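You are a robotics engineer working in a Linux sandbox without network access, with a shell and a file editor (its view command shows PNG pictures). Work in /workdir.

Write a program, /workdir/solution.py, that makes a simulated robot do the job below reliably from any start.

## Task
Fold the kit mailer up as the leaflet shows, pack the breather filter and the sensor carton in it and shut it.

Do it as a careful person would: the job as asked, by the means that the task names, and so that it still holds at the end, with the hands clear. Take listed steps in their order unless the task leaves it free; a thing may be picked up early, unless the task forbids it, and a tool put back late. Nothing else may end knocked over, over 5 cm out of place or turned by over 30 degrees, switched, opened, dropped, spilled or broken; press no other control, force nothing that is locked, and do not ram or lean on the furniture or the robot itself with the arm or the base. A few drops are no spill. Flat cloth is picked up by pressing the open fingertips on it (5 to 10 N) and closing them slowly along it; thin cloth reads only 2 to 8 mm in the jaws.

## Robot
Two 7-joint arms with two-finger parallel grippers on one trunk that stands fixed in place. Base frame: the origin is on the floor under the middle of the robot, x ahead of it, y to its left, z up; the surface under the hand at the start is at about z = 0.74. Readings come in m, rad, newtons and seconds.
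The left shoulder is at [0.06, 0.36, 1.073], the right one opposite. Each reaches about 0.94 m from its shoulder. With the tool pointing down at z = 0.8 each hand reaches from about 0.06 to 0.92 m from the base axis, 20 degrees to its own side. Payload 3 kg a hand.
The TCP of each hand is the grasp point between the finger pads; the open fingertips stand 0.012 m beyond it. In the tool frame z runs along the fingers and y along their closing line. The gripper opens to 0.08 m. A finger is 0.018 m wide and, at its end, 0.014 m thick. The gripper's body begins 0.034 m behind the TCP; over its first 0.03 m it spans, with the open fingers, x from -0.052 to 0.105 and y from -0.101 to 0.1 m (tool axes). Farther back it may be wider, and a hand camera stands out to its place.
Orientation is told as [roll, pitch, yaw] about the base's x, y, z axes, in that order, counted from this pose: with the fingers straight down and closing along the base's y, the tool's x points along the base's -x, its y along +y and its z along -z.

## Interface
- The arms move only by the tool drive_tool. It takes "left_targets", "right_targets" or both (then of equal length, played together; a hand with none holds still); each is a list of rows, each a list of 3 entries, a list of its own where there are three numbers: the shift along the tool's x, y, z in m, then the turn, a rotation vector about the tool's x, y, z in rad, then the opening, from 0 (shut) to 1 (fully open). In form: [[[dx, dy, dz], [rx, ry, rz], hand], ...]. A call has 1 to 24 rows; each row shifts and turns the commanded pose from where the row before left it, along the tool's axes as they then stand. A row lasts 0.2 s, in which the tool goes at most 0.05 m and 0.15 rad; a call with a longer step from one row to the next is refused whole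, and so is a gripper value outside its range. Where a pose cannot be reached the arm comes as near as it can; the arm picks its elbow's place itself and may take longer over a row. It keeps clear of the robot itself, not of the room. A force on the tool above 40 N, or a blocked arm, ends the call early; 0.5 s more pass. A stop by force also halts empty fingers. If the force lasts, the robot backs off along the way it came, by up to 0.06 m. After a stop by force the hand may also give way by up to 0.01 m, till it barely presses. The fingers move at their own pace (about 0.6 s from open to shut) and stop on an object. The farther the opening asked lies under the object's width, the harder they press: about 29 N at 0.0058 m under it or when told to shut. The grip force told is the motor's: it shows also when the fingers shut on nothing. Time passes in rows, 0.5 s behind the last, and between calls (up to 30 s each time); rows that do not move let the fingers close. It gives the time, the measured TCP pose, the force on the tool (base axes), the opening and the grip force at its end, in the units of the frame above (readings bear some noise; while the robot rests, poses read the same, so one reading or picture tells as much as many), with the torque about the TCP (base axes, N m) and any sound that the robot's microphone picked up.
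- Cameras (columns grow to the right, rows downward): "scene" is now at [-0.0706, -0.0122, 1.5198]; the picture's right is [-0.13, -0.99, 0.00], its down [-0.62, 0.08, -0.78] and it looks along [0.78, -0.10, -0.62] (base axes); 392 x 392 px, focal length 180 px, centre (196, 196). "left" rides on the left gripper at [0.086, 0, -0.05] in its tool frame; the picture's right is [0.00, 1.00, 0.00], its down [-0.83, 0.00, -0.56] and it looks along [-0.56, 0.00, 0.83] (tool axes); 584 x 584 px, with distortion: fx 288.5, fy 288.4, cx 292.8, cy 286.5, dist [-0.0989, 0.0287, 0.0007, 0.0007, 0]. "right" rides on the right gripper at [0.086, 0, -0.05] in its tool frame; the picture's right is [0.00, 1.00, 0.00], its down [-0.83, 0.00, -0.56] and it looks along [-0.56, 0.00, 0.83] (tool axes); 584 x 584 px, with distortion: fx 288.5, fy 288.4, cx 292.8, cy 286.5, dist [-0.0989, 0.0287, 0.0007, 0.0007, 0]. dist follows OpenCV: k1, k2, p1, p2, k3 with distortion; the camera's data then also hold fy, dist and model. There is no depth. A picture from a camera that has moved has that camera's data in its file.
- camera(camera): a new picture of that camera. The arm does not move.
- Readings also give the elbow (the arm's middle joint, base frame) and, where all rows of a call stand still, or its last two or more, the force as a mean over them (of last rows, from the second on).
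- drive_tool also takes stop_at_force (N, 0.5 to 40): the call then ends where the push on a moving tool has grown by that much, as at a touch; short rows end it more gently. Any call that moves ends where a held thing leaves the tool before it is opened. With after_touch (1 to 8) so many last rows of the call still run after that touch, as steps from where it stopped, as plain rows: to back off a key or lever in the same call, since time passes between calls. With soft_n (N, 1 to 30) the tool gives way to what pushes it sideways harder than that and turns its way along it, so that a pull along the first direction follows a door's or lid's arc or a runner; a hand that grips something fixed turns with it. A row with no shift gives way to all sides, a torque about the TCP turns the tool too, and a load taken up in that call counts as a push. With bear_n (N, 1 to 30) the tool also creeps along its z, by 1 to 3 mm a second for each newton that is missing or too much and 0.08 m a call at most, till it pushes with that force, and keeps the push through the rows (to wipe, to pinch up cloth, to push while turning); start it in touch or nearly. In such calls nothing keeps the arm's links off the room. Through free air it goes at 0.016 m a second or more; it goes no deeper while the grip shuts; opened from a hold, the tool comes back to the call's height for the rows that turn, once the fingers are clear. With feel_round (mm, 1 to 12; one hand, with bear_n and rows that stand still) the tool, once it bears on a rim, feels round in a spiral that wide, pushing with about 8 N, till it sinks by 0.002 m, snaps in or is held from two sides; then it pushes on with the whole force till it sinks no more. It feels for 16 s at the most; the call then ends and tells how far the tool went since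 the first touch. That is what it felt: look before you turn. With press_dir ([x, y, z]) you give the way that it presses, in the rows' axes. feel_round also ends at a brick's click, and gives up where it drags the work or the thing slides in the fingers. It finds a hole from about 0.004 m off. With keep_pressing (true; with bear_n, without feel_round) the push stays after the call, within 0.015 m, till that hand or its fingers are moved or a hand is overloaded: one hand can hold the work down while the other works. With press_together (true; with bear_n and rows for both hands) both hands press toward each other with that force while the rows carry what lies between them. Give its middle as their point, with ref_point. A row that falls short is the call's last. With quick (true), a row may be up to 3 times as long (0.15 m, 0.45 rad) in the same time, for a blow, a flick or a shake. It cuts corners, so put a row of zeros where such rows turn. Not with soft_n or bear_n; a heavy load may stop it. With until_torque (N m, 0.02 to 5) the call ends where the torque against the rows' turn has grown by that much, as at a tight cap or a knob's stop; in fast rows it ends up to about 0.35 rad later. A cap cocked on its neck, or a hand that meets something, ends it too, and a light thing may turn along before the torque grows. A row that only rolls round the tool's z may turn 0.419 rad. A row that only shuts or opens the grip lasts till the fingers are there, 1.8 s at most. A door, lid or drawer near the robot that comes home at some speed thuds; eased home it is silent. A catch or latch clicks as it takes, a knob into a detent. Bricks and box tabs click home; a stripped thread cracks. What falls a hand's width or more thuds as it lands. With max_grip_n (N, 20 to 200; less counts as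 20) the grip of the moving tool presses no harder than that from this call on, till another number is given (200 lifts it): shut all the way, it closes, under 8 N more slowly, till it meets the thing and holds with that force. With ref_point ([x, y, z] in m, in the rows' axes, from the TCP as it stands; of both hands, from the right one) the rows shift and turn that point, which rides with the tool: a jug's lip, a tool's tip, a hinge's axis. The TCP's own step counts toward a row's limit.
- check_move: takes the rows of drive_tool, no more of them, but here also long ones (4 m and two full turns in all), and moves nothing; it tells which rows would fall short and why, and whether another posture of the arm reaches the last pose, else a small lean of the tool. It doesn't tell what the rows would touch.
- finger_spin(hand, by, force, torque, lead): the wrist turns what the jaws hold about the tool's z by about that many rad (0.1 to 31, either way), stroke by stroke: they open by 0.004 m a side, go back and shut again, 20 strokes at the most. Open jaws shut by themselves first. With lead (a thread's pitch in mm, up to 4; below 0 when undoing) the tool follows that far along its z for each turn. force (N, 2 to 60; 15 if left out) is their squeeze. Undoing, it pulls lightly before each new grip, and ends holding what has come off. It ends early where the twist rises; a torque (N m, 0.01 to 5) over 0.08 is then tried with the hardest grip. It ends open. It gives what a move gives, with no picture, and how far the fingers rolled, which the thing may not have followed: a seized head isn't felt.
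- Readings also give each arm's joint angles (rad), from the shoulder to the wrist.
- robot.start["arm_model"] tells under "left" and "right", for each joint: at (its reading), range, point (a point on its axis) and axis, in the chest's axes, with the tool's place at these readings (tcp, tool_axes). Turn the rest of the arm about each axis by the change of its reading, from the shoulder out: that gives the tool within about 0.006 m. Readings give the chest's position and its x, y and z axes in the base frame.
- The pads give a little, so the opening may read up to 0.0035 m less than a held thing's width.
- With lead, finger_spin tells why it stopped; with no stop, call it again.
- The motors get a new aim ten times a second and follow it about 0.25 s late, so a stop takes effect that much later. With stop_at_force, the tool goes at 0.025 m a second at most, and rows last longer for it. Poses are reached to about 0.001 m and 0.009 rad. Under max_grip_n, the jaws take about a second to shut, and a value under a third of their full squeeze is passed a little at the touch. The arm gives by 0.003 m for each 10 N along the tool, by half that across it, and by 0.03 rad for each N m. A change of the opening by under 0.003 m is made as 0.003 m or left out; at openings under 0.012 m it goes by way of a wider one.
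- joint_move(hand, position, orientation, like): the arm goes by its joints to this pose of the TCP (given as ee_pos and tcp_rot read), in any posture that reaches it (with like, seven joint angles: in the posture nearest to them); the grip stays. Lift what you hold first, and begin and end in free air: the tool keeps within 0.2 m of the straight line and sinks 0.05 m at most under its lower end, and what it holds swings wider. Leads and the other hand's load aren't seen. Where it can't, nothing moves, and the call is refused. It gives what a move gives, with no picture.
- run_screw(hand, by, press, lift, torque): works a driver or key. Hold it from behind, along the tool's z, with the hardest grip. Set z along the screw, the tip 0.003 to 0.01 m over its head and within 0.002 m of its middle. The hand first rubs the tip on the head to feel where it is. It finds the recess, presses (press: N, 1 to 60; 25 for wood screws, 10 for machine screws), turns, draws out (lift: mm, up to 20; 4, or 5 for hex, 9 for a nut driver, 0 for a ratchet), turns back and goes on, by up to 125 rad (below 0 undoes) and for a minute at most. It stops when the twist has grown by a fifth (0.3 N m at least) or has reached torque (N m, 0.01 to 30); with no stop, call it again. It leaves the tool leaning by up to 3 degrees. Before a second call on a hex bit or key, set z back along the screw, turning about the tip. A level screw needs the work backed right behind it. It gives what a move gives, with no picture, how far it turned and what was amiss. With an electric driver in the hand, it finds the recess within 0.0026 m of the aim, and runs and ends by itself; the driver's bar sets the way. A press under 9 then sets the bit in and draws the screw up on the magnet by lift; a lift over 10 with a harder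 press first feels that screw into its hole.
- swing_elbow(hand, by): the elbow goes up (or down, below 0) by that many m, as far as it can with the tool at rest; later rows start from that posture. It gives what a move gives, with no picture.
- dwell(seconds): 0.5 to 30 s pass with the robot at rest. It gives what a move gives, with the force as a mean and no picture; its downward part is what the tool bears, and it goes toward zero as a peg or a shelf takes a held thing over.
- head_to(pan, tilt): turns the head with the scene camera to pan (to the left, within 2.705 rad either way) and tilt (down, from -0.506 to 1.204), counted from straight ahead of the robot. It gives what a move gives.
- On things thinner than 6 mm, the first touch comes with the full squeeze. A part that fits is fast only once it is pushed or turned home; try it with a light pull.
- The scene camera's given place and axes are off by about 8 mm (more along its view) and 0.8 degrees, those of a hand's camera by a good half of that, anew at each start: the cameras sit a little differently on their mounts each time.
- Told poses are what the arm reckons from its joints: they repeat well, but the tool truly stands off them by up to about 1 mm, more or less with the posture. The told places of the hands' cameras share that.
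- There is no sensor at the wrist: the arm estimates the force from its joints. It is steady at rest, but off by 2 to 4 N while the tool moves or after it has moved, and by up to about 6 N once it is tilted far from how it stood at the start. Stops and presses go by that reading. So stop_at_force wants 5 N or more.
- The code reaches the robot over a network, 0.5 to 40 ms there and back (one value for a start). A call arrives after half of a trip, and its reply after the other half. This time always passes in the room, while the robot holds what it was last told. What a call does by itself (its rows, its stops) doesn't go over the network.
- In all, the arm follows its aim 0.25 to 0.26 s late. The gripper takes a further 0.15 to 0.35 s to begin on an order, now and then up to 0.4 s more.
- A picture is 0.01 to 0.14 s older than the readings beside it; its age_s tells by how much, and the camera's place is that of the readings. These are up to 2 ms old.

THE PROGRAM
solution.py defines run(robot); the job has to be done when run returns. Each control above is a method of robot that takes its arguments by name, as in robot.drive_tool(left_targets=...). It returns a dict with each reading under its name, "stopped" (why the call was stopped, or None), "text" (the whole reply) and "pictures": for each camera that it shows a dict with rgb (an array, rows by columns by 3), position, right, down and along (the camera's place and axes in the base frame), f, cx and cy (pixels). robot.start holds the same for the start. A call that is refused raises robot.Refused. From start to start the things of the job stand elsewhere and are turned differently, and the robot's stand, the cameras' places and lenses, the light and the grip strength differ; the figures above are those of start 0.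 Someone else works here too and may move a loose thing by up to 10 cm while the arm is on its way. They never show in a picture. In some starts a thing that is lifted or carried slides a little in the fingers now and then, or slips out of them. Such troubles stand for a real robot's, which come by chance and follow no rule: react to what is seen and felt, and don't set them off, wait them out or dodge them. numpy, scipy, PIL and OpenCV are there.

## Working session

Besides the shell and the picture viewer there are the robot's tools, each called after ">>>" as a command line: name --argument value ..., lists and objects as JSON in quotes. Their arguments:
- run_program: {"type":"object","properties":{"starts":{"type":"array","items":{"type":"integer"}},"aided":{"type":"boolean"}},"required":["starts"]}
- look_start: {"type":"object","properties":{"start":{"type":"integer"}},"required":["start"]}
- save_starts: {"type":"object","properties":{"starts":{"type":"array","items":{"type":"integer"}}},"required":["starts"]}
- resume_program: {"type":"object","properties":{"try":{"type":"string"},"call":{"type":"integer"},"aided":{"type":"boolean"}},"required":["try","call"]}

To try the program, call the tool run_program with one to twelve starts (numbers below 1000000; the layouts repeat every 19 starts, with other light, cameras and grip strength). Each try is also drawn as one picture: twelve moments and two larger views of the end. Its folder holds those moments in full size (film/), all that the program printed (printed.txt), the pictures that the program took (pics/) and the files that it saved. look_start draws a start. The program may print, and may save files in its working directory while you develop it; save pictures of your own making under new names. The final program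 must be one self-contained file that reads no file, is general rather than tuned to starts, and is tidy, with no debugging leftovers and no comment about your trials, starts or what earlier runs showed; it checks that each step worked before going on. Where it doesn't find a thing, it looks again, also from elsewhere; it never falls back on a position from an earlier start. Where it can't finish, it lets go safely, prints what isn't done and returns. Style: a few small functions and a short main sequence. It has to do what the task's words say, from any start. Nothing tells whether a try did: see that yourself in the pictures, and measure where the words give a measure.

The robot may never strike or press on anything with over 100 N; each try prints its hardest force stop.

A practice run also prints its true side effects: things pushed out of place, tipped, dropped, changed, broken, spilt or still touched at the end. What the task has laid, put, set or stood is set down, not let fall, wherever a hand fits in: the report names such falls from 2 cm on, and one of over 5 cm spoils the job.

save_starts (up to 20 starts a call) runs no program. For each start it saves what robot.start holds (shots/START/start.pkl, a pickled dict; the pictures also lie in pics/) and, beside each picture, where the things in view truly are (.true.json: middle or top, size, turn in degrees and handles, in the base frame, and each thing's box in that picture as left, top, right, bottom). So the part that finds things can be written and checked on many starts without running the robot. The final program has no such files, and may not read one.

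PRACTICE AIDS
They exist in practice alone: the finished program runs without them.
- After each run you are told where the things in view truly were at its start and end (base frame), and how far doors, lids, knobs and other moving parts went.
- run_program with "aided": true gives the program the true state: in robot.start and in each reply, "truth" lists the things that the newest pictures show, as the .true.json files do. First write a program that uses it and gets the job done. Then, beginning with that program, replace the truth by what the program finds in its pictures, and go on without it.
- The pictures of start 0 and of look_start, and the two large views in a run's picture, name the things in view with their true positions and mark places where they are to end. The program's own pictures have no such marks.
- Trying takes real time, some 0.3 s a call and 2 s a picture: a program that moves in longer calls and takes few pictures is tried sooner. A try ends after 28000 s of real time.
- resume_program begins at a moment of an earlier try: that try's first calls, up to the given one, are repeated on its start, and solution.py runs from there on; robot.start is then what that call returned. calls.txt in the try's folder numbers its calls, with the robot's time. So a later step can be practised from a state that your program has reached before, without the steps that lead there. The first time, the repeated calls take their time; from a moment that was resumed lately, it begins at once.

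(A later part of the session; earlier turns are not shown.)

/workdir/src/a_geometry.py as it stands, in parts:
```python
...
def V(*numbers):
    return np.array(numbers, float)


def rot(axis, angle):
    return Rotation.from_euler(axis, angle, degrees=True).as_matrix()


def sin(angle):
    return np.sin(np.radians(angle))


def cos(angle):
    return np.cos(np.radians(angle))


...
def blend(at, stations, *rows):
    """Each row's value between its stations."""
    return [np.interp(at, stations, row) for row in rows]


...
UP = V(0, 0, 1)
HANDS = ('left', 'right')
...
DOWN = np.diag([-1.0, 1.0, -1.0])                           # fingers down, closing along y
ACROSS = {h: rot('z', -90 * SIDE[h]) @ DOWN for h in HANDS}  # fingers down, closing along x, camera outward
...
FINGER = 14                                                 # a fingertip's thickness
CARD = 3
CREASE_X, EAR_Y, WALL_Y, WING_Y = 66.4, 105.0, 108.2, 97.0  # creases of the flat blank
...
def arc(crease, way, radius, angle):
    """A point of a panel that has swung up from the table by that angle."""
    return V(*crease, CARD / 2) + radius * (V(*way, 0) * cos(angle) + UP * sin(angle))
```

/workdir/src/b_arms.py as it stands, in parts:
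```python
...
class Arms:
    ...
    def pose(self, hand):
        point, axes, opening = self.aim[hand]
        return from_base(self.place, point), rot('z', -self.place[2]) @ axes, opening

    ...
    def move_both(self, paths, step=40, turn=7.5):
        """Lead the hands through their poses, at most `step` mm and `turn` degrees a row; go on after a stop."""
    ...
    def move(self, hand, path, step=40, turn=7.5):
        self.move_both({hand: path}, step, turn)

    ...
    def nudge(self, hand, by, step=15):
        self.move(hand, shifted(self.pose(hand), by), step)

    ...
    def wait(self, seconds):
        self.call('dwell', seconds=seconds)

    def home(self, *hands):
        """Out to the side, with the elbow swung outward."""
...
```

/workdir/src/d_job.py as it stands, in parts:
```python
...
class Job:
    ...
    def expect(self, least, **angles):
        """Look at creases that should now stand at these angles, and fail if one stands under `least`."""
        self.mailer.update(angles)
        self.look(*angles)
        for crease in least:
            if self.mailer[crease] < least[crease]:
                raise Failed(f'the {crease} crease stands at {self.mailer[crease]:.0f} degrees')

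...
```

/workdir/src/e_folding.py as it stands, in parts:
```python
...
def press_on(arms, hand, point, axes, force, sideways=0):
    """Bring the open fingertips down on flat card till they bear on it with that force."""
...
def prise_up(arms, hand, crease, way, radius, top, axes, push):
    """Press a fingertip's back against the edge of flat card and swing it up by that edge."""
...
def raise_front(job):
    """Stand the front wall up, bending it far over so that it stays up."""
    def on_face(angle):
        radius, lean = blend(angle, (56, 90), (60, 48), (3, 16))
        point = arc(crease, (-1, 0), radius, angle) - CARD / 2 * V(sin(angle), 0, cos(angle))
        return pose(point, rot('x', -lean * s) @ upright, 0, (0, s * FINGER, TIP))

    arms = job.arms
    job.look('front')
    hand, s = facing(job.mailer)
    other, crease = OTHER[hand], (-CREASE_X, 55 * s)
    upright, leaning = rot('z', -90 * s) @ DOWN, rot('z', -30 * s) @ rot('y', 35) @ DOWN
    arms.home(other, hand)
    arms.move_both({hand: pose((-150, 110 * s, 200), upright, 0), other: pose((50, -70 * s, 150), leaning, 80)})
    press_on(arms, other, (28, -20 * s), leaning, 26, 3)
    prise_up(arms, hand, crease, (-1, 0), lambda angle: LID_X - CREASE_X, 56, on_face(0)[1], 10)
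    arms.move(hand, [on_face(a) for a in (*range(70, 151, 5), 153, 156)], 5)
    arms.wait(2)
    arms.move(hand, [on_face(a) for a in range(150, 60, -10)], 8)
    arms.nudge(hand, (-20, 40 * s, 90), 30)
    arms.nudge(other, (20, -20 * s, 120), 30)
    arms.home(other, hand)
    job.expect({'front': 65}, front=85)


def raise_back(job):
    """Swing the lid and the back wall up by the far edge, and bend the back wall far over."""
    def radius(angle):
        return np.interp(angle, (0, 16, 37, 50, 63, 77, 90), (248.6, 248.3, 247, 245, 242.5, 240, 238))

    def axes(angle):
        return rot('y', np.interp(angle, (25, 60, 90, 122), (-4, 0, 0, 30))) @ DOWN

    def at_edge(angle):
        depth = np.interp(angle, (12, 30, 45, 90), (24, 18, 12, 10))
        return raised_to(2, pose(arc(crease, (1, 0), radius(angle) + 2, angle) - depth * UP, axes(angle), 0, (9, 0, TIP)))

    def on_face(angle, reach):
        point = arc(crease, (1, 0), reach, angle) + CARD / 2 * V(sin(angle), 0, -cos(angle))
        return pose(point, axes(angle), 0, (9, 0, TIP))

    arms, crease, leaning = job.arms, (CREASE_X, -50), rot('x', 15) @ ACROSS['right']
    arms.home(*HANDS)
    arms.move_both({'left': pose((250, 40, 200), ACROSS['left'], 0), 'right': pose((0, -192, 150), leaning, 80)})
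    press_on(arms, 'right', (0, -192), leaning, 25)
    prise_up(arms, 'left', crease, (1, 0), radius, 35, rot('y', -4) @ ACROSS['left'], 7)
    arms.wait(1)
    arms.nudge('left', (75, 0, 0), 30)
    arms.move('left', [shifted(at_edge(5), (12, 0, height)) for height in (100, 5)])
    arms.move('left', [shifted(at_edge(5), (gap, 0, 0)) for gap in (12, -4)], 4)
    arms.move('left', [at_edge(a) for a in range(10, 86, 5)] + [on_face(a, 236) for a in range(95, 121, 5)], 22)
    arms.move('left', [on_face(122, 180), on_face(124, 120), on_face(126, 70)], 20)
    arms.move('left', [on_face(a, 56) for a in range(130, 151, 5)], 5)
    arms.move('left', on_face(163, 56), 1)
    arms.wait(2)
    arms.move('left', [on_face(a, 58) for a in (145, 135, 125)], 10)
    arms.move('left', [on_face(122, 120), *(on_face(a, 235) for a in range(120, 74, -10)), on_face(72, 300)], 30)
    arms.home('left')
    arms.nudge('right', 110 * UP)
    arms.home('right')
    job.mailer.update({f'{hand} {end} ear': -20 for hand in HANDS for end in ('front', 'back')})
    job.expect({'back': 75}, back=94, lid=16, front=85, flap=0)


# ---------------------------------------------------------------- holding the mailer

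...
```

>>> resume_program --try "070_start0" --call 66 --aided true

```text
start 0: the program ran to its end; ended at 132 s after 4 calls; force stops 1, the hardest at 40 N; side effects: none; picture: runs/071_start0/film.png
truly, at the start (base frame, m): kit mailer middle [0.53, 0.05, 0.741], turned -93.0 degrees; breather filter middle [0.686, 0.25, 0.76], turned 163.0 degrees; kit mailer inside top [0.534, 0.05, 0.743], turned -93.0 degrees; sensor carton middle [0.662, -0.178, 0.754], turned 0.0 degrees; kit mailer right back ear middle [0.62, -0.089, 0.741], turned to 0.0 degrees (shut 90.0, open 0.0); kit mailer right inner wall middle [0.519, -0.159, 0.741], turned to 0.0 degrees (shut 90.0, open 0.0); kit mailer right wall top middle [0.521, -0.124, 0.741], turned to 0.0 degrees (shut 90.0, open 0.0); kit mailer right lid wing middle [0.72, -0.08, 0.741], turned to 0.0 degrees (shut 90.0, open 0.0); kit mailer right outer wall middle [0.523, -0.09, 0.741], turned to 0.0 degrees (shut 90.0, open 0.0); kit mailer left front ear middle [0.44, 0.19, 0.741], turned to -0.0 degrees (shut 90.0, open 0.0); kit mailer left outer wall middle [0.537, 0.19, 0.741], turned to 0.0 degrees (shut 90.0, open 0.0); kit mailer left wall top middle [0.538, 0.225, 0.741], turned to 0.0 degrees (shut 90.0, open 0.0); kit mailer left inner wall middle [0.54, 0.259, 0.741], turned to 0.0 degrees (shut 90.0, open 0.0); kit mailer back wall middle [0.628, 0.045, 0.741], turned to -0.0 degrees (shut 90.0, open 0.0); kit mailer right front ear middle [0.426, -0.08, 0.741], turned to -0.0 degrees (shut 90.0, open 0.0); kit mailer lid middle [0.724, 0.041, 0.741], turned to -0.0 degrees (shut 90.0, open 0.0)
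truly, at the end (base frame, m): kit mailer middle [0.531, 0.05, 0.742], turned -93.0 degrees; breather filter middle [0.587, 0.431, 0.76], turned 163.0 degrees; kit mailer inside top [0.535, 0.05, 0.743], turned -93.0 degrees; sensor carton middle [0.587, -0.43, 0.754], turned 0.0 degrees; kit mailer front wall middle [0.433, 0.055, 0.742], turned to 0.2 degrees (shut 90.0, open 0.0); kit mailer left front ear middle [0.442, 0.19, 0.742], turned to 0.0 degrees (shut 90.0, open 0.0); kit mailer left outer wall middle [0.538, 0.19, 0.742], turned to 0.0 degrees (shut 90.0, open 0.0); kit mailer left wall top middle [0.54, 0.225, 0.742], turned to 0.0 degrees (shut 90.0, open 0.0); kit mailer left inner wall middle [0.542, 0.259, 0.742], turned to 0.0 degrees (shut 90.0, open 0.0); kit mailer back wall middle [0.629, 0.045, 0.742], turned to -0.0 degrees (shut 90.0, open 0.0); kit mailer left back ear middle [0.635, 0.179, 0.742], turned to 0.0 degrees (shut 90.0, open 0.0); kit mailer right front ear middle [0.427, -0.079, 0.742], turned to 0.0 degrees (shut 90.0, open 0.0); kit mailer right outer wall middle [0.523, -0.09, 0.742], turned to 0.0 degrees (shut 90.0, open 0.0); kit mailer right wall top middle [0.521, -0.125, 0.742], turned to -0.0 degrees (shut 90.0, open 0.0); kit mailer right back ear middle [0.62, -0.09, 0.742], turned to 0.0 degrees (shut 90.0, open 0.0); kit mailer left lid wing middle [0.733, 0.16, 0.742], turned to 0.0 degrees (shut 90.0, open 0.0)
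truly, parts that move: kit mailer right back ear turns from 90 (shut) to 0 (open) degrees: 0 at the start, 0 to 0 on the way, 0 at the end; kit mailer right inner wall turns from 90 (shut) to 0 (open) degrees: 0 at the start, 0 to 0 on the way, -0 at the end; kit mailer right wall top turns from 90 (shut) to 0 (open) degrees: 0 at the start, 0 to 0 on the way, -0 at the end; kit mailer right lid wing turns from 90 (shut) to 0 (open) degrees: 0 at the start, 0 to 0 on the way, 0 at the end; kit mailer right outer wall turns from 90 (shut) to 0 (open) degrees: 0 at the start, 0 to 0 on the way, 0 at the end; kit mailer left front ear turns from 90 (shut) to 0 (open) degrees: -0 at the start, -0 to -0 on the way, 0 at the end; kit mailer left outer wall turns from 90 (shut) to 0 (open) degrees: 0 at the start, 0 to 0 on the way, 0 at the end; kit mailer left wall top turns from 90 (shut) to 0 (open) degrees: 0 at the start, 0 to 0 on the way, 0 at the end
lay the blank square: the jaws missed the card
```

```bash
cd /workdir && ./lg 1 190
```

```text
runs/071_start0
== 4 lay the blank square call 66 t=126
  67 take_hold:717 front=0 @[530.8  50.   -3.3] l[-76.  59.  42.] F[ 0. -0.  0.]
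PRINT lay the blank square: the jaws missed the card
  69 WITHDRAW
```

```bash
cd /workdir && ./mk2
```

```text
(no output)
```

>>> run_program --starts '[0,7,10,13]' --aided true

```text
start 0: the program ran to its end; ended at 227 s after 119 calls; force stops 0; side effects: none; picture: runs/072_start0/film.png
truly, at the start (base frame, m): kit mailer middle [0.53, 0.05, 0.741], turned -93.0 degrees; breather filter middle [0.686, 0.25, 0.76], turned 163.0 degrees; kit mailer inside top [0.534, 0.05, 0.743], turned -93.0 degrees; sensor carton middle [0.662, -0.178, 0.754], turned 0.0 degrees; kit mailer right back ear middle [0.62, -0.089, 0.741], turned to 0.0 degrees (shut 90.0, open 0.0); kit mailer right inner wall middle [0.519, -0.159, 0.741], turned to 0.0 degrees (shut 90.0, open 0.0); kit mailer right wall top middle [0.521, -0.124, 0.741], turned to 0.0 degrees (shut 90.0, open 0.0); kit mailer right lid wing middle [0.72, -0.08, 0.741], turned to 0.0 degrees (shut 90.0, open 0.0); kit mailer right outer wall middle [0.523, -0.09, 0.741], turned to 0.0 degrees (shut 90.0, open 0.0); kit mailer left front ear middle [0.44, 0.19, 0.741], turned to -0.0 degrees (shut 90.0, open 0.0); kit mailer left outer wall middle [0.537, 0.19, 0.741], turned to 0.0 degrees (shut 90.0, open 0.0); kit mailer left wall top middle [0.538, 0.225, 0.741], turned to 0.0 degrees (shut 90.0, open 0.0); kit mailer left inner wall middle [0.54, 0.259, 0.741], turned to 0.0 degrees (shut 90.0, open 0.0); kit mailer back wall middle [0.628, 0.045, 0.741], turned to -0.0 degrees (shut 90.0, open 0.0); kit mailer right front ear middle [0.426, -0.08, 0.741], turned to -0.0 degrees (shut 90.0, open 0.0); kit mailer lid middle [0.724, 0.041, 0.741], turned to -0.0 degrees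 (shut 90.0, open 0.0)
truly, at the end (base frame, m): kit mailer middle [0.428, 0.079, 0.742], turned -89.0 degrees; breather filter middle [0.587, 0.43, 0.76], turned 163.0 degrees; kit mailer inside top [0.432, 0.079, 0.743], turned -89.0 degrees; sensor carton middle [0.588, -0.43, 0.754], turned 0.0 degrees; kit mailer left front ear middle [0.35, 0.213, 0.771], turned to -8.7 degrees (shut 90.0, open 0.0); kit mailer right front ear middle [0.353, -0.056, 0.771], turned to -8.7 degrees (shut 90.0, open 0.0); kit mailer left wall top middle [0.426, 0.254, 0.742], turned to -0.1 degrees (shut 90.0, open 0.0); kit mailer left inner wall middle [0.425, 0.289, 0.742], turned to -0.1 degrees (shut 90.0, open 0.0); kit mailer right wall top middle [0.43, -0.096, 0.742], turned to 0.0 degrees (shut 90.0, open 0.0); kit mailer right inner wall middle [0.43, -0.13, 0.742], turned to 0.2 degrees (shut 90.0, open 0.0); kit mailer left outer wall middle [0.426, 0.219, 0.742], turned to -0.0 degrees (shut 90.0, open 0.0); kit mailer right outer wall middle [0.429, -0.061, 0.742], turned to -0.2 degrees (shut 90.0, open 0.0); kit mailer left back ear middle [0.523, 0.215, 0.742], turned to 0.0 degrees (shut 90.0, open 0.0); kit mailer right back ear middle [0.526, -0.054, 0.742], turned to 1.0 degrees (shut 90.0, open 0.0); kit mailer left lid wing middle [0.622, 0.202, 0.75], turned to -0.0 degrees (shut 90.0, open 0.0); kit mailer front wall middle [0.356, 0.079, 0.773], turned to 80.4 degrees (shut 90.0, open 0.0)
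truly, parts that move: kit mailer right back ear turns from 90 (shut) to 0 (open) degrees: 0 at the start, 0 to 1.1 on the way, 1 at the end; kit mailer right inner wall turns from 90 (shut) to 0 (open) degrees: 0 at the start, 0 to 0.9 on the way, 0.2 at the end; kit mailer right wall top turns from 90 (shut) to 0 (open) degrees: 0 at the start, -0.2 to 0.5 on the way, 0 at the end; kit mailer right lid wing turns from 90 (shut) to 0 (open) degrees: 0 at the start, 0 to 0 on the way, 0 at the end; kit mailer right outer wall turns from 90 (shut) to 0 (open) degrees: 0 at the start, -1.4 to 1 on the way, -0.2 at the end; kit mailer left front ear turns from 90 (shut) to 0 (open) degrees: -0 at the start, -24.5 to -0 on the way, -8.7 at the end; kit mailer left outer wall turns from 90 (shut) to 0 (open) degrees: 0 at the start, -0.1 to 0 on the way, -0 at the end; kit mailer left wall top turns from 90 (shut) to 0 (open) degrees: 0 at the start, -0.1 to 0 on the way, -0.1 at the end
raise the back wall: the back crease stands at 2 degrees

start 7: the program ran to its end; ended at 127 s after 68 calls; force stops 3, the hardest at 54 N; side effects: none; picture: runs/072_start7/film.png
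truly, at the start (base frame, m): kit mailer middle [0.393, 0.014, 0.741], turned -118.0 degrees; breather filter middle [0.605, 0.224, 0.76], turned -116.0 degrees; kit mailer inside top [0.396, 0.012, 0.743], turned -118.0 degrees; sensor carton middle [0.591, -0.316, 0.754], turned -40.0 degrees; kit mailer tuck flap middle [0.645, -0.123, 0.741], turned to -0.0 degrees (shut 90.0, open 0.0); kit mailer right lid wing middle [0.508, -0.185, 0.741], turned to 0.0 degrees (shut 90.0, open 0.0); kit mailer left inner wall middle [0.492, 0.198, 0.741], turned to 0.0 degrees (shut 90.0, open 0.0); kit mailer left wall top middle [0.476, 0.168, 0.741], turned to 0.0 degrees (shut 90.0, open 0.0); kit mailer lid middle [0.564, -0.079, 0.741], turned to -0.0 degrees (shut 90.0, open 0.0); kit mailer left outer wall middle [0.459, 0.137, 0.741], turned to 0.0 degrees (shut 90.0, open 0.0); kit mailer left back ear middle [0.542, 0.087, 0.741], turned to 0.0 degrees (shut 90.0, open 0.0); kit mailer left front ear middle [0.372, 0.179, 0.741], turned to -0.0 degrees (shut 90.0, open 0.0); kit mailer right back ear middle [0.413, -0.151, 0.741], turned to 0.0 degrees (shut 90.0, open 0.0); kit mailer back wall middle [0.479, -0.033, 0.741], turned to -0.0 degrees (shut 90.0, open 0.0); kit mailer left lid wing middle [0.622, 0.027, 0.741], turned to 0.0 degrees (shut 90.0, open 0.0); leaflet middle [0.844, 0.006, 0.873], turned -89.0 degrees
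truly, at the end (base frame, m): kit mailer middle [0.392, 0.009, 0.742], turned -120.0 degrees; breather filter middle [0.592, 0.43, 0.76], turned -116.0 degrees; kit mailer inside top [0.395, 0.007, 0.743], turned -120.0 degrees; sensor carton middle [0.592, -0.429, 0.754], turned 0.0 degrees; kit mailer left inner wall middle [0.495, 0.191, 0.742], turned to 0.0 degrees (shut 90.0, open 0.0); kit mailer left wall top middle [0.478, 0.161, 0.742], turned to 0.0 degrees (shut 90.0, open 0.0); kit mailer right back ear middle [0.409, -0.156, 0.742], turned to 0.0 degrees (shut 90.0, open 0.0); kit mailer left outer wall middle [0.461, 0.131, 0.742], turned to 0.0 degrees (shut 90.0, open 0.0); kit mailer right wall top middle [0.305, -0.143, 0.742], turned to -0.0 degrees (shut 90.0, open 0.0); kit mailer right inner wall middle [0.288, -0.173, 0.742], turned to -0.0 degrees (shut 90.0, open 0.0); kit mailer right outer wall middle [0.323, -0.113, 0.742], turned to 0.0 degrees (shut 90.0, open 0.0); kit mailer left front ear middle [0.374, 0.174, 0.746], turned to 0.0 degrees (shut 90.0, open 0.0); kit mailer left back ear middle [0.542, 0.078, 0.742], turned to 0.1 degrees (shut 90.0, open 0.0); kit mailer right lid wing middle [0.503, -0.193, 0.742], turned to 0.0 degrees (shut 90.0, open 0.0); kit mailer right front ear middle [0.241, -0.061, 0.746], turned to 0.0 degrees (shut 90.0, open 0.0); kit mailer back wall middle [0.477, -0.04, 0.742], turned to 0.0 degrees (shut 90.0, open 0.0)
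truly, parts that move: kit mailer tuck flap turns from 90 (shut) to 0 (open) degrees: -0 at the start, -0 to -0 on the way, 0 at the end; kit mailer right lid wing turns from 90 (shut) to 0 (open) degrees: 0 at the start, 0 to 0 on the way, 0 at the end; kit mailer left inner wall turns from 90 (shut) to 0 (open) degrees: 0 at the start, 0 to 0 on the way, 0 at the end; kit mailer left wall top turns from 90 (shut) to 0 (open) degrees: 0 at the start, 0 to 0 on the way, 0 at the end; kit mailer lid turns from 90 (shut) to 0 (open) degrees: -0 at the start, -0 to -0 on the way, -0 at the end; kit mailer left outer wall turns from 90 (shut) to 0 (open) degrees: 0 at the start, 0 to 0.1 on the way, 0 at the end; kit mailer left back ear turns from 90 (shut) to 0 (open) degrees: 0 at the start, 0 to 0.1 on the way, 0.1 at the end; kit mailer left front ear turns from 90 (shut) to 0 (open) degrees: -0 at the start, -0 to -0 on the way, 0 at the end
raise the front wall: the front crease stands at 9 degrees

start 10: the program ran to its end; ended at 246 s after 123 calls; force stops 2, the hardest at 40 N; side effects: none; picture: runs/072_start10/film.png
truly, at the start (base frame, m): kit mailer middle [0.532, 0.044, 0.741], turned 91.0 degrees; breather filter middle [0.748, 0.299, 0.76], turned -73.0 degrees; kit mailer inside top [0.528, 0.044, 0.743], turned 91.0 degrees; sensor carton middle [0.458, -0.287, 0.754], turned 132.0 degrees; kit mailer right inner wall middle [0.53, 0.253, 0.741], turned to 0.0 degrees (shut 90.0, open 0.0); kit mailer right wall top middle [0.531, 0.219, 0.741], turned to 0.0 degrees (shut 90.0, open 0.0); kit mailer right outer wall middle [0.531, 0.184, 0.741], turned to 0.0 degrees (shut 90.0, open 0.0); kit mailer right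 front ear middle [0.628, 0.179, 0.741], turned to -0.0 degrees (shut 90.0, open 0.0); kit mailer left inner wall middle [0.534, -0.165, 0.741], turned to 0.0 degrees (shut 90.0, open 0.0); kit mailer right back ear middle [0.434, 0.178, 0.741], turned to 0.0 degrees (shut 90.0, open 0.0); kit mailer left wall top middle [0.534, -0.131, 0.741], turned to 0.0 degrees (shut 90.0, open 0.0); kit mailer left outer wall middle [0.534, -0.096, 0.741], turned to 0.0 degrees (shut 90.0, open 0.0); kit mailer left front ear middle [0.63, -0.09, 0.741], turned to -0.0 degrees (shut 90.0, open 0.0); kit mailer left back ear middle [0.437, -0.092, 0.741], turned to 0.0 degrees (shut 90.0, open 0.0); kit mailer right lid wing middle [0.335, 0.162, 0.741], turned to 0.0 degrees (shut 90.0, open 0.0); kit mailer front wall middle [0.63, 0.045, 0.741], turned to 0.0 degrees (shut 90.0, open 0.0)
truly, at the end (base frame, m): kit mailer middle [0.41, 0.065, 0.742], turned -89.0 degrees; breather filter middle [0.589, 0.43, 0.76], turned -74.0 degrees; kit mailer inside top [0.414, 0.065, 0.744], turned -89.0 degrees; sensor carton middle [0.591, -0.431, 0.754], turned 180.0 degrees; kit mailer right front ear middle [0.339, -0.071, 0.772], turned to -3.3 degrees (shut 90.0, open 0.0); kit mailer left front ear middle [0.335, 0.198, 0.772], turned to -3.3 degrees (shut 90.0, open 0.0); kit mailer right wall top middle [0.413, -0.11, 0.742], turned to 0.3 degrees (shut 90.0, open 0.0); kit mailer left wall top middle [0.408, 0.239, 0.742], turned to -0.1 degrees (shut 90.0, open 0.0); kit mailer right inner wall middle [0.414, -0.144, 0.742], turned to 0.4 degrees (shut 90.0, open 0.0); kit mailer left inner wall middle [0.407, 0.274, 0.742], turned to -0.1 degrees (shut 90.0, open 0.0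); kit mailer right outer wall middle [0.413, -0.075, 0.742], turned to -0.7 degrees (shut 90.0, open 0.0); kit mailer left outer wall middle [0.408, 0.205, 0.742], turned to -0.3 degrees (shut 90.0, open 0.0); kit mailer left back ear middle [0.505, 0.201, 0.742], turned to 0.3 degrees (shut 90.0, open 0.0); kit mailer right back ear middle [0.509, -0.069, 0.742], turned to 0.4 degrees (shut 90.0, open 0.0); kit mailer front wall middle [0.338, 0.064, 0.773], turned to 79.1 degrees (shut 90.0, open 0.0); kit mailer left lid wing middle [0.604, 0.188, 0.75], turned to 0.3 degrees (shut 90.0, open 0.0)
truly, parts that move: kit mailer right inner wall turns from 90 (shut) to 0 (open) degrees: 0 at the start, 0 to 0.9 on the way, 0.4 at the end; kit mailer right wall top turns from 90 (shut) to 0 (open) degrees: 0 at the start, -0.2 to 0.5 on the way, 0.3 at the end; kit mailer right outer wall turns from 90 (shut) to 0 (open) degrees: 0 at the start, -1.4 to 0.9 on the way, -0.7 at the end; kit mailer right front ear turns from 90 (shut) to 0 (open) degrees: -0 at the start, -16 to -0 on the way, -3.3 at the end; kit mailer left inner wall turns from 90 (shut) to 0 (open) degrees: 0 at the start, -0.1 to 0 on the way, -0.1 at the end; kit mailer right back ear turns from 90 (shut) to 0 (open) degrees: 0 at the start, 0 to 0.4 on the way, 0.4 at the end; kit mailer left wall top turns from 90 (shut) to 0 (open) degrees: 0 at the start, -0.1 to 0 on the way, -0.1 at the end; kit mailer left outer wall turns from 90 (shut) to 0 (open) degrees: 0 at the start, -0.3 to 0.4 on the way, -0.3 at the end
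raise the back wall: the back crease stands at 2 degrees

start 13: the program ran to its end; ended at 126 s after 66 calls; force stops 1, the hardest at 40 N; side effects: none; picture: runs/072_start13/film.png
truly, at the start (base frame, m): kit mailer middle [0.535, 0.051, 0.741], turned -60.0 degrees; breather filter middle [0.862, 0.405, 0.76], turned -38.0 degrees; kit mailer inside top [0.539, 0.053, 0.743], turned -60.0 degrees; sensor carton middle [0.811, -0.165, 0.754], turned -27.0 degrees
truly, at the end (base frame, m): kit mailer middle [0.537, 0.055, 0.742], turned -58.0 degrees; breather filter middle [0.59, 0.431, 0.76], turned -38.0 degrees; kit mailer inside top [0.54, 0.057, 0.743], turned -58.0 degrees; sensor carton middle [0.593, -0.43, 0.754], turned 0.0 degrees; kit mailer right inner wall middle [0.647, -0.123, 0.742], turned to -0.0 degrees (shut 90.0, open 0.0); kit mailer right wall top middle [0.629, -0.094, 0.742], turned to 0.0 degrees (shut 90.0, open 0.0); kit mailer right outer wall middle [0.61, -0.064, 0.742], turned to 0.0 degrees (shut 90.0, open 0.0); kit mailer left back ear middle [0.549, 0.22, 0.742], turned to 0.0 degrees (shut 90.0, open 0.0); kit mailer left wall top middle [0.445, 0.204, 0.742], turned to -0.0 degrees (shut 90.0, open 0.0); kit mailer left inner wall middle [0.427, 0.233, 0.742], turned to -0.0 degrees (shut 90.0, open 0.0); kit mailer left outer wall middle [0.464, 0.174, 0.742], turned to 0.0 degrees (shut 90.0, open 0.0); kit mailer right front ear middle [0.525, -0.111, 0.742], turned to 0.0 degrees (shut 90.0, open 0.0); kit mailer right back ear middle [0.69, -0.009, 0.742], turned to 0.0 degrees (shut 90.0, open 0.0); kit mailer left lid wing middle [0.641, 0.26, 0.742], turned to 0.0 degrees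 (shut 90.0, open 0.0); kit mailer left front ear middle [0.384, 0.119, 0.742], turned to 0.0 degrees (shut 90.0, open 0.0); kit mailer back wall middle [0.621, 0.106, 0.742], turned to 0.0 degrees (shut 90.0, open 0.0)
truly, parts that move: kit mailer left back ear turns from 90 (shut) to 0 (open) degrees: 0 at the start, 0 to 0 on the way, 0 at the end; kit mailer left inner wall turns from 90 (shut) to 0 (open) degrees: 0 at the start, 0 to 0 on the way, -0 at the end; kit mailer left lid wing turns from 90 (shut) to 0 (open) degrees: 0 at the start, 0 to 0 on the way, 0 at the end; kit mailer left outer wall turns from 90 (shut) to 0 (open) degrees: 0 at the start, 0 to 0 on the way, 0 at the end; kit mailer right front ear turns from 90 (shut) to 0 (open) degrees: -0 at the start, -0 to -0 on the way, 0 at the end; kit mailer right inner wall turns from 90 (shut) to 0 (open) degrees: 0 at the start, 0 to 0 on the way, -0 at the end; kit mailer lid turns from 90 (shut) to 0 (open) degrees: -0 at the start, -0 to -0 on the way, -0 at the end; kit mailer left front ear turns from 90 (shut) to 0 (open) degrees: -0 at the start, -0 to -0 on the way, 0 at the end
raise the front wall: the front crease stands at 0 degrees
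```

```bash
cd /workdir && ./lg 4 170 | grep -v " items "
```

```text
runs/072_start0
== 0 find the blank call 0 t=0
  1 home:251 @[529.6  49.9  -2.9] l[520. 401. 248.] F[ 1. -0. -1.] r[ 520. -399.  248.] F[-1.  2.  2.]
== 1 stand the carton aside call 11 t=19 edge 355 err [1.  0.5 0. ]
== 2 stand the filter aside call 22 t=44
== 3 raise the front wall call 33 t=63
  37 LOOK [530.3  50.   -2.9] err [0.7 0.  0.1] front=-0(0) n=716 1s
  50 prise_up:637 @[531.6  49.4  -3.3] l[-140.   56.    1.] F[-12.   3.   2.]
  52 prise_up:639 front=55 l[-111.   55.   52.] F[-10.   5.   6.]
  53 raise_front:664 lfe=-17 rfe=-17 front=143 l[-39.  53.  29.] F[-3. -1. 15.]
  55 raise_front:666 lfe=-9 rfe=-9 front=80 l[-103.   54.   53.] F[ 1. -1. -0.]
  64 LOOK [532.5  48.9  -3.8] err [ 0.4 -0.  -0.2] front=81(80) n=660 1s
== 4 lay the blank square call 64 t=124
  67 take_hold:719 front=90 l[-67.  60.  43.] F[ 1. -0.  1.]
  70 slide_to:749 @[430.2  79.2   0. ] l[-175.   79.   44.] F[ 0. -0. -0.]
  73 let_go:729 front=80 l[-67.  60.  42.] F[ 0. -0. -0.]
  82 LOOK [431.   79.7  -0. ] err [ 0.4 -0.3 -0.2] lid=0(0) n=520 1s
== 5 raise the back wall call 82 t=152
  95 prise_up:637 @[427.6  80.    0.8] l[326. -46.   3.] F[10.  4.  0.]
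  97 prise_up:639 back=13 lid=28 flap=6 l[276. -49. 142.] F[ 4. -0.  0.]
  99 raise_back:695 back=-1 lid=7 flap=1 l[350. -49. 142.] F[ 0.  0. -1.]
  118 LOOK [428.5  79.7   0.6] err [0.7 0.3 0.1] back=2(-0) lid=5(8) front=79(80) flap=2(1) n=499 2s
PRINT raise the back wall: the back crease stands at 2 degrees
  118 WITHDRAW
runs/072_start10
== 0 find the blank call 0 t=0
  1 home:251 @[ 532.1   43.7 -179.5] l[520. 400. 249.] F[ 2. -2. -0.] r[ 520. -401.  248.] F[0. 0. 1.]
== 1 stand the carton aside call 11 t=18 edge 306 err [ 0.2 -0.2 -0. ]
== 2 stand the filter aside call 22 t=43
== 3 raise the front wall call 33 t=63
  37 LOOK [532.7  43.3 180.5] err [ 0.5 -0.3  0. ] front=-1(0) n=582 1s
  50 ! prise_up:637 stopped in row 15 (left hand): the force on the tool passed its limit at 40 N (the readings are from after the stop); the commanded pose is now the me
  51 ! prise_up:637 stopped in row 8 (left hand): the force on the tool passed its limit at 40 N (the readings are from after the stop); the commanded pose is now the mea
  51 prise_up:637 @[527.4  44.2 179.2] l[ 29. -21.   9.] F[ 2. -1.  4.] r[-137.   56.    2.] F[-1.  0.  0.]
  53 prise_up:638 front=4 r[-135.   56.    5.] F[-6.  1.  0.]
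  54 prise_up:639 front=56 r[-108.   56.   53.] F[-3.  1.  3.]
  55 raise_front:664 rfe=-11 lfe=-11 front=141 r[-39.  54.  30.] F[-2. -1. 16.]
  57 raise_front:666 rfe=-3 lfe=-3 front=79 r[-101.   55.   54.] F[ 2. -2.  1.]
  66 LOOK [527.2  44.5 179. ] err [ 0.3 -0.3 -0. ] front=80(79) n=475 1s
== 4 lay the blank square call 66 t=127
  68 take_hold:718 @[525.   44.8 178.9] r[-68.  60.  44.] F[-0.  1.  1.]
  69 take_hold:719 front=90 @[528.4  44.2 179.2] r[-68.  60.  45.] F[-2.  1.  4.]
  74 slide_to:749 @[412.6  65.6   0.3] r[183. -78.  45.] F[ 1. -1.  0.]
  77 let_go:729 front=79 r[-65.  62.  45.] F[-2. -1. -1.]
  86 LOOK [413.2  65.6   0.2] err [ 0.6 -0.4 -0. ] lid=0(0) n=519 1s
== 5 raise the back wall call 86 t=173
  100 prise_up:638 @[410.3  66.    0.9] l[327. -45.   4.] F[ 9.  3. -0.]
  101 prise_up:639 back=12 lid=28 flap=6 l[279. -48. 140.] F[4. 1. 2.]
  103 raise_back:695 back=-1 lid=7 flap=1 l[351. -49. 140.] F[-2. -0.  1.]
  122 LOOK [410.9  64.2   0.8] err [ 0.5 -0.5  0. ] back=2(-1) lid=4(8) front=80(79) flap=2(1) n=537 2s
PRINT raise the back wall: the back crease stands at 2 degrees
  122 WITHDRAW
runs/072_start13
== 0 find the blank call 0 t=0
  1 home:251 @[535.4  50.6  30.2] l[520. 400. 247.] F[ 0. -0.  0.] r[ 520. -400.  248.] F[ 1. -1. -1.]
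== 1 stand the carton aside call 11 t=18 edge 354 err [-0.2 -0.7 -0.1]
== 2 stand the filter aside call 22 t=44
== 3 raise the front wall call 33 t=63
  37 LOOK [534.9  49.9  30.1] err [-0.5 -0.8 -0.1] front=-0(0) n=695 1s
  52 ! prise_up:639 stopped in row 8 (left hand): the force on the tool passed its limit at 40 N (the readings are from after the stop); the commanded pose is now the mea
  52 prise_up:639 @[538.8  54.   31.8] r[-134.  -55.   17.] F[-0.  0.  1.]
  65 LOOK [537.2  54.2  31.6] err [ 0.1 -0.5 -0.1] front=0(0) n=685 1s
PRINT raise the front wall: the front crease stands at 0 degrees
  65 WITHDRAW
runs/072_start7
== 0 find the blank call 0 t=0
  1 home:251 @[393.1  13.7 -28. ] l[520. 401. 248.] F[-2. -0.  0.] r[ 520. -401.  248.] F[-2.  0. -0.]
== 1 stand the carton aside call 11 t=17 edge 254 err [-0.2 -0.9  0.1]
== 2 stand the filter aside call 22 t=41
== 3 raise the front wall call 33 t=61
  37 LOOK [392.4  13.4 -28.4] err [-0.3 -0.5  0.1] front=0(0) n=614 1s
  50 ! prise_up:637 stopped in row 17 (right hand): the force on the tool passed its limit at 40 N (the readings are from after the stop); the commanded pose is now the m
  50 prise_up:637 @[395.4  12.  -29.7] l[-140.   56.    1.] F[-1.  0. -0.]
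  51 prise_up:637 l[-138.   55.    1.] F[-10.   3.   3.] r[ 31. -18.   8.] F[ 5.  4. 32.]
  53 ! prise_up:639 stopped in row 13 (right hand): the force on the tool passed its limit at 54 N (the readings are from after the stop); the commanded pose is now the m
  53 prise_up:639 front=8 l[-128.   55.   32.] F[-3.  2. -0.]
  54 ! prise_up:639 stopped in row 8 (right hand): the force on the tool passed its limit at 40 N (the readings are from after the stop); the commanded pose is now the me
  54 prise_up:639 @[393.6   9.4 -29.5] l[-114.   54.   44.] F[-3.  1.  0.] r[ 31. -19.   8.] F[0. 0. 3.]
  61 home:251 @[391.4   9.1 -30. ] r[ 302. -301.  249.] F[-1.  2. -2.] l[-71. 400. 249.] F[-3. -0.  1.]
  67 LOOK [391.4   8.3 -29.5] err [-0.4 -0.7  0.1] front=9(8) n=614 1s
PRINT raise the front wall: the front crease stands at 9 degrees
  67 WITHDRAW
```

```bash
cd /workdir && for r in 035 036 037; do echo "== $r"; cat runs/${r}*/log.txt | cut -c1-150 | head -24; done
```

```text
== 035
above [325.4 -49.4   5.2] [-0.6  0.1  0.3] [-0.0, 0.0, -0.0, -0.0]
touch [325.3 -48.9   0.3] [ 0.  -0.6  2. ] [-0.0, 0.0, -0.0, -0.0]
in [314.7 -46.2   0.6] [10.3  2.9  0.4] [-0.0, 0.0, -0.0, -0.0]
0.5 [314.5 -46.1   1.5] [10.7  2.5 -0.4] [-0.0, 0.2, 0.1, -0.0]
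1 [314.3 -46.3   4.1] [9.1 2.9 0. ] [0.0, 0.9, 0.3, -0.0]
2 [314.1 -46.1   8.8] [ 9.3  2.8 -0.3] [0.4, 1.5, 0.7, -0.0]
3 [313.7 -46.3  12.5] [10.4  2.7 -0.4] [0.7, 2.3, 1.2, -0.0]
5 [312.9 -46.4  21.5] [ 8.5  2.9 -0.6] [1.6, 3.6, 1.5, -0.0]
7 [311.9 -46.2  30.7] [10.   2.5 -0.3] [2.8, 4.9, 1.7, 0.0]
10 [310.  -46.4  42.9] [8.5 2.9 0.7] [4.3, 6.5, 2.0, 0.0]
13 [304.2 -49.5  54.3] [ 0.8 -0.7 -0.9] [-0.0, 0.2, 0.9, -0.1]
16 [300.7 -49.3  67. ] [ 1.   0.6 -1.2] [-0.0, 0.2, 0.9, -0.0]
20 [295.4 -49.4  83.8] [ 0.4  0.7 -0.3] [-0.0, 0.2, 0.9, -0.0]
25 [287.3 -49.9 103.4] [-0.5 -1.  -1. ] [-0.0, 0.2, 0.9, -0.0]
30 [276.9 -49.5 122.9] [ 1.  -0.6 -0.4] [-0.0, 0.2, 0.9, -0.0]
free [306.7 -50.1 122. ] [ 0.6 -0.4 -0.5] [-0.0, 0.2, 0.9, -0.0]
above [326.1 -49.3   4.8] [1.5 0.7 0.5] [-0.0, 0.2, 0.9, -0.0]
touch [326.4 -49.9   0.5] [0.1 0.6 4. ] [-0.0, 0.2, 0.9, -0.0]
in [314.  -49.1   0.5] [ 7.3 -0.   3. ] [-0.0, 0.2, 0.9, -0.0]
0.5 [313.7 -48.7   0.5] [8.1 0.4 0.2] [-0.0, 0.2, 0.9, -0.0]
1 [313.3 -48.4   2.2] [ 8.2  0.1 -0.8] [0.0, 0.6, 0.9, -0.0]
2 [313.4 -48.3   6.4] [ 8.5  0.9 -0.4] [0.5, 1.2, 0.9, 0.0]
3 [313.  -48.   10.9] [7.7 1.5 0.5] [1.1, 1.9, 0.9, 0.0]
5 [312.7 -48.   19.1] [6.9 0.9 0.3] [2.2, 3.0, 0.9, 0.0]
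== 036
4/83s in fw=88 rfe=-17 | [-2. -0.  2.] 0 t0 | l [323.  -46.    1.1] F[12.  3.  0.]
5/84s z-1.5 fw=88 rfe=-17 | [-2. -0.  2.] 0 t0 | l [322.9 -46.1   6.7] F[11.  3.  0.]
6/86s up fw=88 rfe=-17 | [-2. -0.  2.] 0 t0 | l [305.1 -49.4  80.7] F[ 1. -0. -1.]
7/89s up fw=88 rfe=-17 | [-2. -0.  2.] 0 t0 | l [212.5 -49.5 203.2] F[-0. -1. -0.]
8/91s free fw=88 rfe=-17 | [-2. -0.  2.] 0 t0 | l [312.2 -49.5 213. ] F[ 1.  0. -0.]
11/97s in fw=88 rfe=-17 | [-3. -0.  2.] 2 t0 | l [322.7 -48.7   1.2] F[10. -1.  2.]
12/98s z-1.5 fw=88 rfe=-17 | [-3. -0.  2.] 2 t0 | l [322.3 -48.4   4.9] F[10. -0. -1.]
13/100s up bw=10 fw=88 lid=11 rfe=-17 tf=3 | [-4. -0.  2.] 2 t0 | l [307.1 -48.9  81.5] F[ 5.  1. -0.]
14/103s up bw=37 fw=88 lid=23 rfe=-17 tf=5 | [-4. -0.  2.] 2 t0 | l [212.6 -50.2 202.3] F[ 2. -1. -0.]
15/104s free bw=8 fw=88 lid=5 rfe=-17 | [-4. -0.  2.] 2 t0 | l [311.9 -49.4 213.1] F[-0.  0. -0.]
18/108s up bw=24 fw=88 lid=18 rfe=-17 tf=2 | [-4. -0.  2.] 2 t0 | l [268. -50. 145.] F[ 5. -2.  3.] | r [   0.7 -192.3    5. ] F[-4. -1. 29.]
19/110s up bw=40 fw=88 lid=30 rfe=-17 tf=4 | [-4. -0.  2.] 2 t0 | l [182.  -50.1 207.6] F[ 1. -1. -2.] | r [   0.7 -192.3    5. ] F[-4. -2. 29.]
20/112s up bw=58 fw=88 lid=40 rfe=-17 tf=4 | [-4. -0.  2.] 2 t0 | l [ 77.8 -50.4 223.5] F[ 2. -0. -1.] | r [   0.7 -192.3    5. ] F[-3. -1. 28.]
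21/114s 120 bw=90 fw=88 lfe=-17 lid=39 rfe=-17 tf=4 | [-4. -0.  2.] 2 t0 | l [-33.5 -51.3 189.9] F[ 0. -1.  1.] | r [   0.7 -192.3    5. ] F[-4. -1. 2
22/116s slid bw=120 fw=88 lid=22 rfe=-17 | [-4. -0.  1.] 2 t0 | l [ 37.5 -51.2  55. ] F[-1. -1.  6.] | r [   0.7 -192.3    5. ] F[-4. -1. 30.]
23/118s over bw=139 fw=88 lbe=-4 lid=19 rbe=-4 rfe=-17 | [-4. -0.  1.] 2 t0 | l [ 32.5 -51.3  32.4] F[ 4. -0. 14.] | r [   0.7 -192.3    5. ] F[-4. -1
25/120s over bw=144 fw=88 lbe=-16 lid=18 rbe=-16 rfe=-17 | [-4. -0.  1.] 2 t0 | l [ 29.8 -51.2  29.1] F[ 3. -2. 16.] | r [   0.7 -192.3    5. ] F[-4. 
26/125s over bw=146 fw=87 lbe=-24 lid=14 rbe=-24 rfe=-17 | [-4. -0.  1.] 2 t0 | l [ 28.6 -51.3  27.5] F[ 2. -2. 13.] | r [   0.7 -192.3    5. ] F[-4. 
28/131s free bw=88 fw=87 lid=18 rbe=-9 rfe=-17 | [-4. -0.  2.] 2 t0 | l [205.5 -49.6 273. ] F[ 1. -0.  0.] | r [   0.8 -192.3    5. ] F[-5. -1. 29.]
33/140s ear90 fw=123 lbe=-9 lfe=14 liw=2 low=-7 lwt=4 rbe=-9 rfe=-17 row=2 | [ 24. -10.   5.] -6 t2 | l [-22.2 122.   32.6] F[-2.  7.  4.] | r [   3.5
34/142s ear fw=119 lbe=-9 rbe=-9 rfe=-17 | [ 26. -10.   2.] -6 t0 | l [-25.8  78.8  31.9] F[-0. -1.  2.] | r [   3.8 -195.6    5.1] F[ 3. -8. 25.]
35/145s ear free fw=88 lfe=3 rbe=-9 rfe=-17 | [28. -9.  2.] -8 t0 | l [-27.9 135.5  77.4] F[ 1. -0. -1.] | r [   3.5 -194.3    5.1] F[ 2. -7. 25.]
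   ! the left forearm leant on something, up to 9 N
   ! the left forearm leant on something, up to 9 N
== 037
4/83s in fw=88 rfe=-17 | [-1. -0.  2.] 0 t0 | l [328.2 -47.5   1.7] F[9. 1. 1.]
5/84s z-1.5  | [-1. -0.  2.] 0 t0 | l [327.9 -47.    6. ] F[8. 3. 0.]
6/86s up bw=9 lid=12 tf=4 | [-2. -0.  2.] 0 t0 | l [312.7 -47.2  83. ] F[8. 2. 1.]
7/89s up lid=5 | [-2. -0.  3.] 0 t0 | l [217.  -50.1 203.1] F[ 0.  0. -0.]
8/90s free fw=88 lid=5 rfe=-17 | [-2. -0.  3.] 0 t0 | l [316.6 -49.8 214.1] F[-0. -1. -1.]
11/96s in  | [-2. -0.  3.] 0 t0 | l [327.6 -48.6   1.5] F[10. -0.  2.]
12/97s z-1.5  | [-3. -0.  3.] 2 t0 | l [326.9 -47.5   5.2] F[8. 2. 0.]
13/99s up bw=7 lid=17 | [-3. -0.  2.] 2 t0 | l [310.6 -49.7  80.4] F[ 2.  1. -1.]
14/102s up bw=5 lid=6 | [-3. -0.  2.] 2 t0 | l [217.5 -49.9 202.6] F[ 0.  1. -1.]
15/103s free bw=5 fw=88 lid=6 rfe=-17 | [-3. -0.  2.] 2 t0 | l [317.  -49.3 213.1] F[ 0. -0. -0.]
18/108s up bw=22 lid=21 tf=2 | [-3. -0.  2.] 2 t0 | l [267.4 -50.  148. ] F[ 2. -0. -0.]
19/110s up bw=41 lid=29 tf=4 | [-3. -0.  2.] 2 t0 | l [181.8 -50.4 214.8] F[ 2. -1. -0.]
20/112s up bw=66 | [-3. -0.  2.] 2 t0 | l [ 76.9 -50.3 237.7] F[ 2.  0. -1.]
21/114s 120 bw=99 lfe=-17 lid=27 | [-3. -0.  2.] 2 t0 | l [-42.3 -50.9 202.7] F[ 1. -2. -1.]
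22/116s slid bw=122 lid=15 | [-3. -0.  1.] 2 t0 | l [ 36.7 -50.8  54.1] F[ 0. -0.  4.]
23/118s over bw=140 lbe=-5 lid=13 rbe=-5 | [-3. -0.  1.] 2 t0 | l [ 32.2 -50.5  32.9] F[ 5. -1. 15.]
24/122s over bw=144 lbe=-18 rbe=-18 | [-3. -0.  1.] 2 t0 | l [ 29.5 -50.7  29.5] F[ 3. -3.  9.]
26/127s free bw=81 fw=88 lid=14 rbe=-4 rfe=-17 | [-3. -0.  2.] 2 t0 | l [170.8 -50.2 285.6] F[ 1. -0. -1.]
located [445.3  54.3] 0.3
33/139s pinched bw=79 fw=90 | [-0. 21.  2.] -0 t0 | r [-66.8 -70.9  40.3] F[-0. -0.  0.]
0.0027
34/140s down  | [-0. 21.  2.] -0 t0 | r [-66.5 -70.9  40.2] F[-2. -3. 12.]
37/145s ear26 lbe=-4 lfe=-2 | [11. 16.  2.] -5 t0 | l [-57.8 156.5  26.8] F[-2.  1. -2.]
38/147s ear90 bw=76 lfe=-10 | [ 25. -10.   2.] -17 t0 | l [-20.3 130.8  30.9] F[ 6. 31.  1.]
```

```bash
cd /workdir && python3 - <<'EOF'
p='src/e_folding.py'; s=open(p).read()
s=s.replace("""        radius, lean = blend(angle, (56, 90), (60, 48), (3, 16))
        point = arc(crease, (-1, 0), radius, angle) - CARD / 2 * V(sin(angle), 0, cos(angle))""","""        radius, lean = blend(angle, (56, 90), (60, 48), (5, 22))
        point = arc(crease, (-1, 0), radius, angle) - CARD / 2 * V(sin(angle), 0, cos(angle))""")
s=s.replace("OTHER[hand], (-CREASE_X, 55 * s)","OTHER[hand], (-CREASE_X, 40 * s)")
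s=s.replace("press_on(arms, other, (28, -20 * s), leaning, 26, 3)","press_on(arms, other, (26, -8 * s), leaning, 24, 4)")
s=s.replace("56, on_face(0)[1], 10)","56, on_face(0)[1], 7)")
a=s.index('def raise_back'); b=s.index('# ---------------------------------------------------------------- holding')
s=s[:a]+'''def raise_back(job):
    """Swing the lid and the back wall up by the far edge, and bend the back wall far over."""
    def radius(angle):
        return np.interp(angle, (0, 16, 37, 50), (248.6, 248.3, 247, 245))

    def on_face(angle, reach, turn=0):
        lean = rot('y', np.interp(angle, (90, 122), (0, 30)))
        point = arc(crease, (1, 0), reach, angle) + CARD / 2 * V(sin(angle), 0, -cos(angle))
        return pose(point + lean[:, 0] * (9 * cos(turn) + FINGER * sin(turn)), lean @ rot('z', -turn) @ DOWN, 0)

    arms, crease, leaning = job.arms, (CREASE_X, -50), rot('x', 15) @ ACROSS['right']
    arms.home(*HANDS)
    arms.move_both({'left': pose((250, 40, 200), ACROSS['left'], 0), 'right': pose((0, -192, 150), leaning, 80)})
    press_on(arms, 'right', (0, -192), leaning, 24)
    prise_up(arms, 'left', crease, (1, 0), radius, 50, rot('y', -4) @ ACROSS['left'], 7)
    arms.move('left', [on_face(a, *blend(a, (55, 75, 105), (236, 230, 228), (90, 80, 0))) for a in range(55, 121, 5)], 22)
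    arms.move('left', [on_face(122, 180), on_face(124, 120), on_face(126, 70)], 20)
    arms.move('left', [on_face(a, 56) for a in range(130, 151, 5)], 5)
    arms.move('left', on_face(163, 56), 1)
    arms.wait(2)
    arms.move('left', [on_face(a, 58) for a in (145, 135, 125)], 10)
    arms.move('left', [on_face(122, 120), *(on_face(a, 230) for a in range(120, 74, -10)), on_face(72, 300)], 30)
    arms.home('left')
    arms.nudge('right', 110 * UP)
    arms.home('right')
    job.mailer.update({f'{hand} {end} ear': -10 for hand in HANDS for end in ('front', 'back')})
    job.expect({'back': 75}, back=90, lid=16, front=80, flap=0)


'''+s[b:]
open(p,'w').write(s)
EOF
./mk2 v=back
```

```text
(no output)
```

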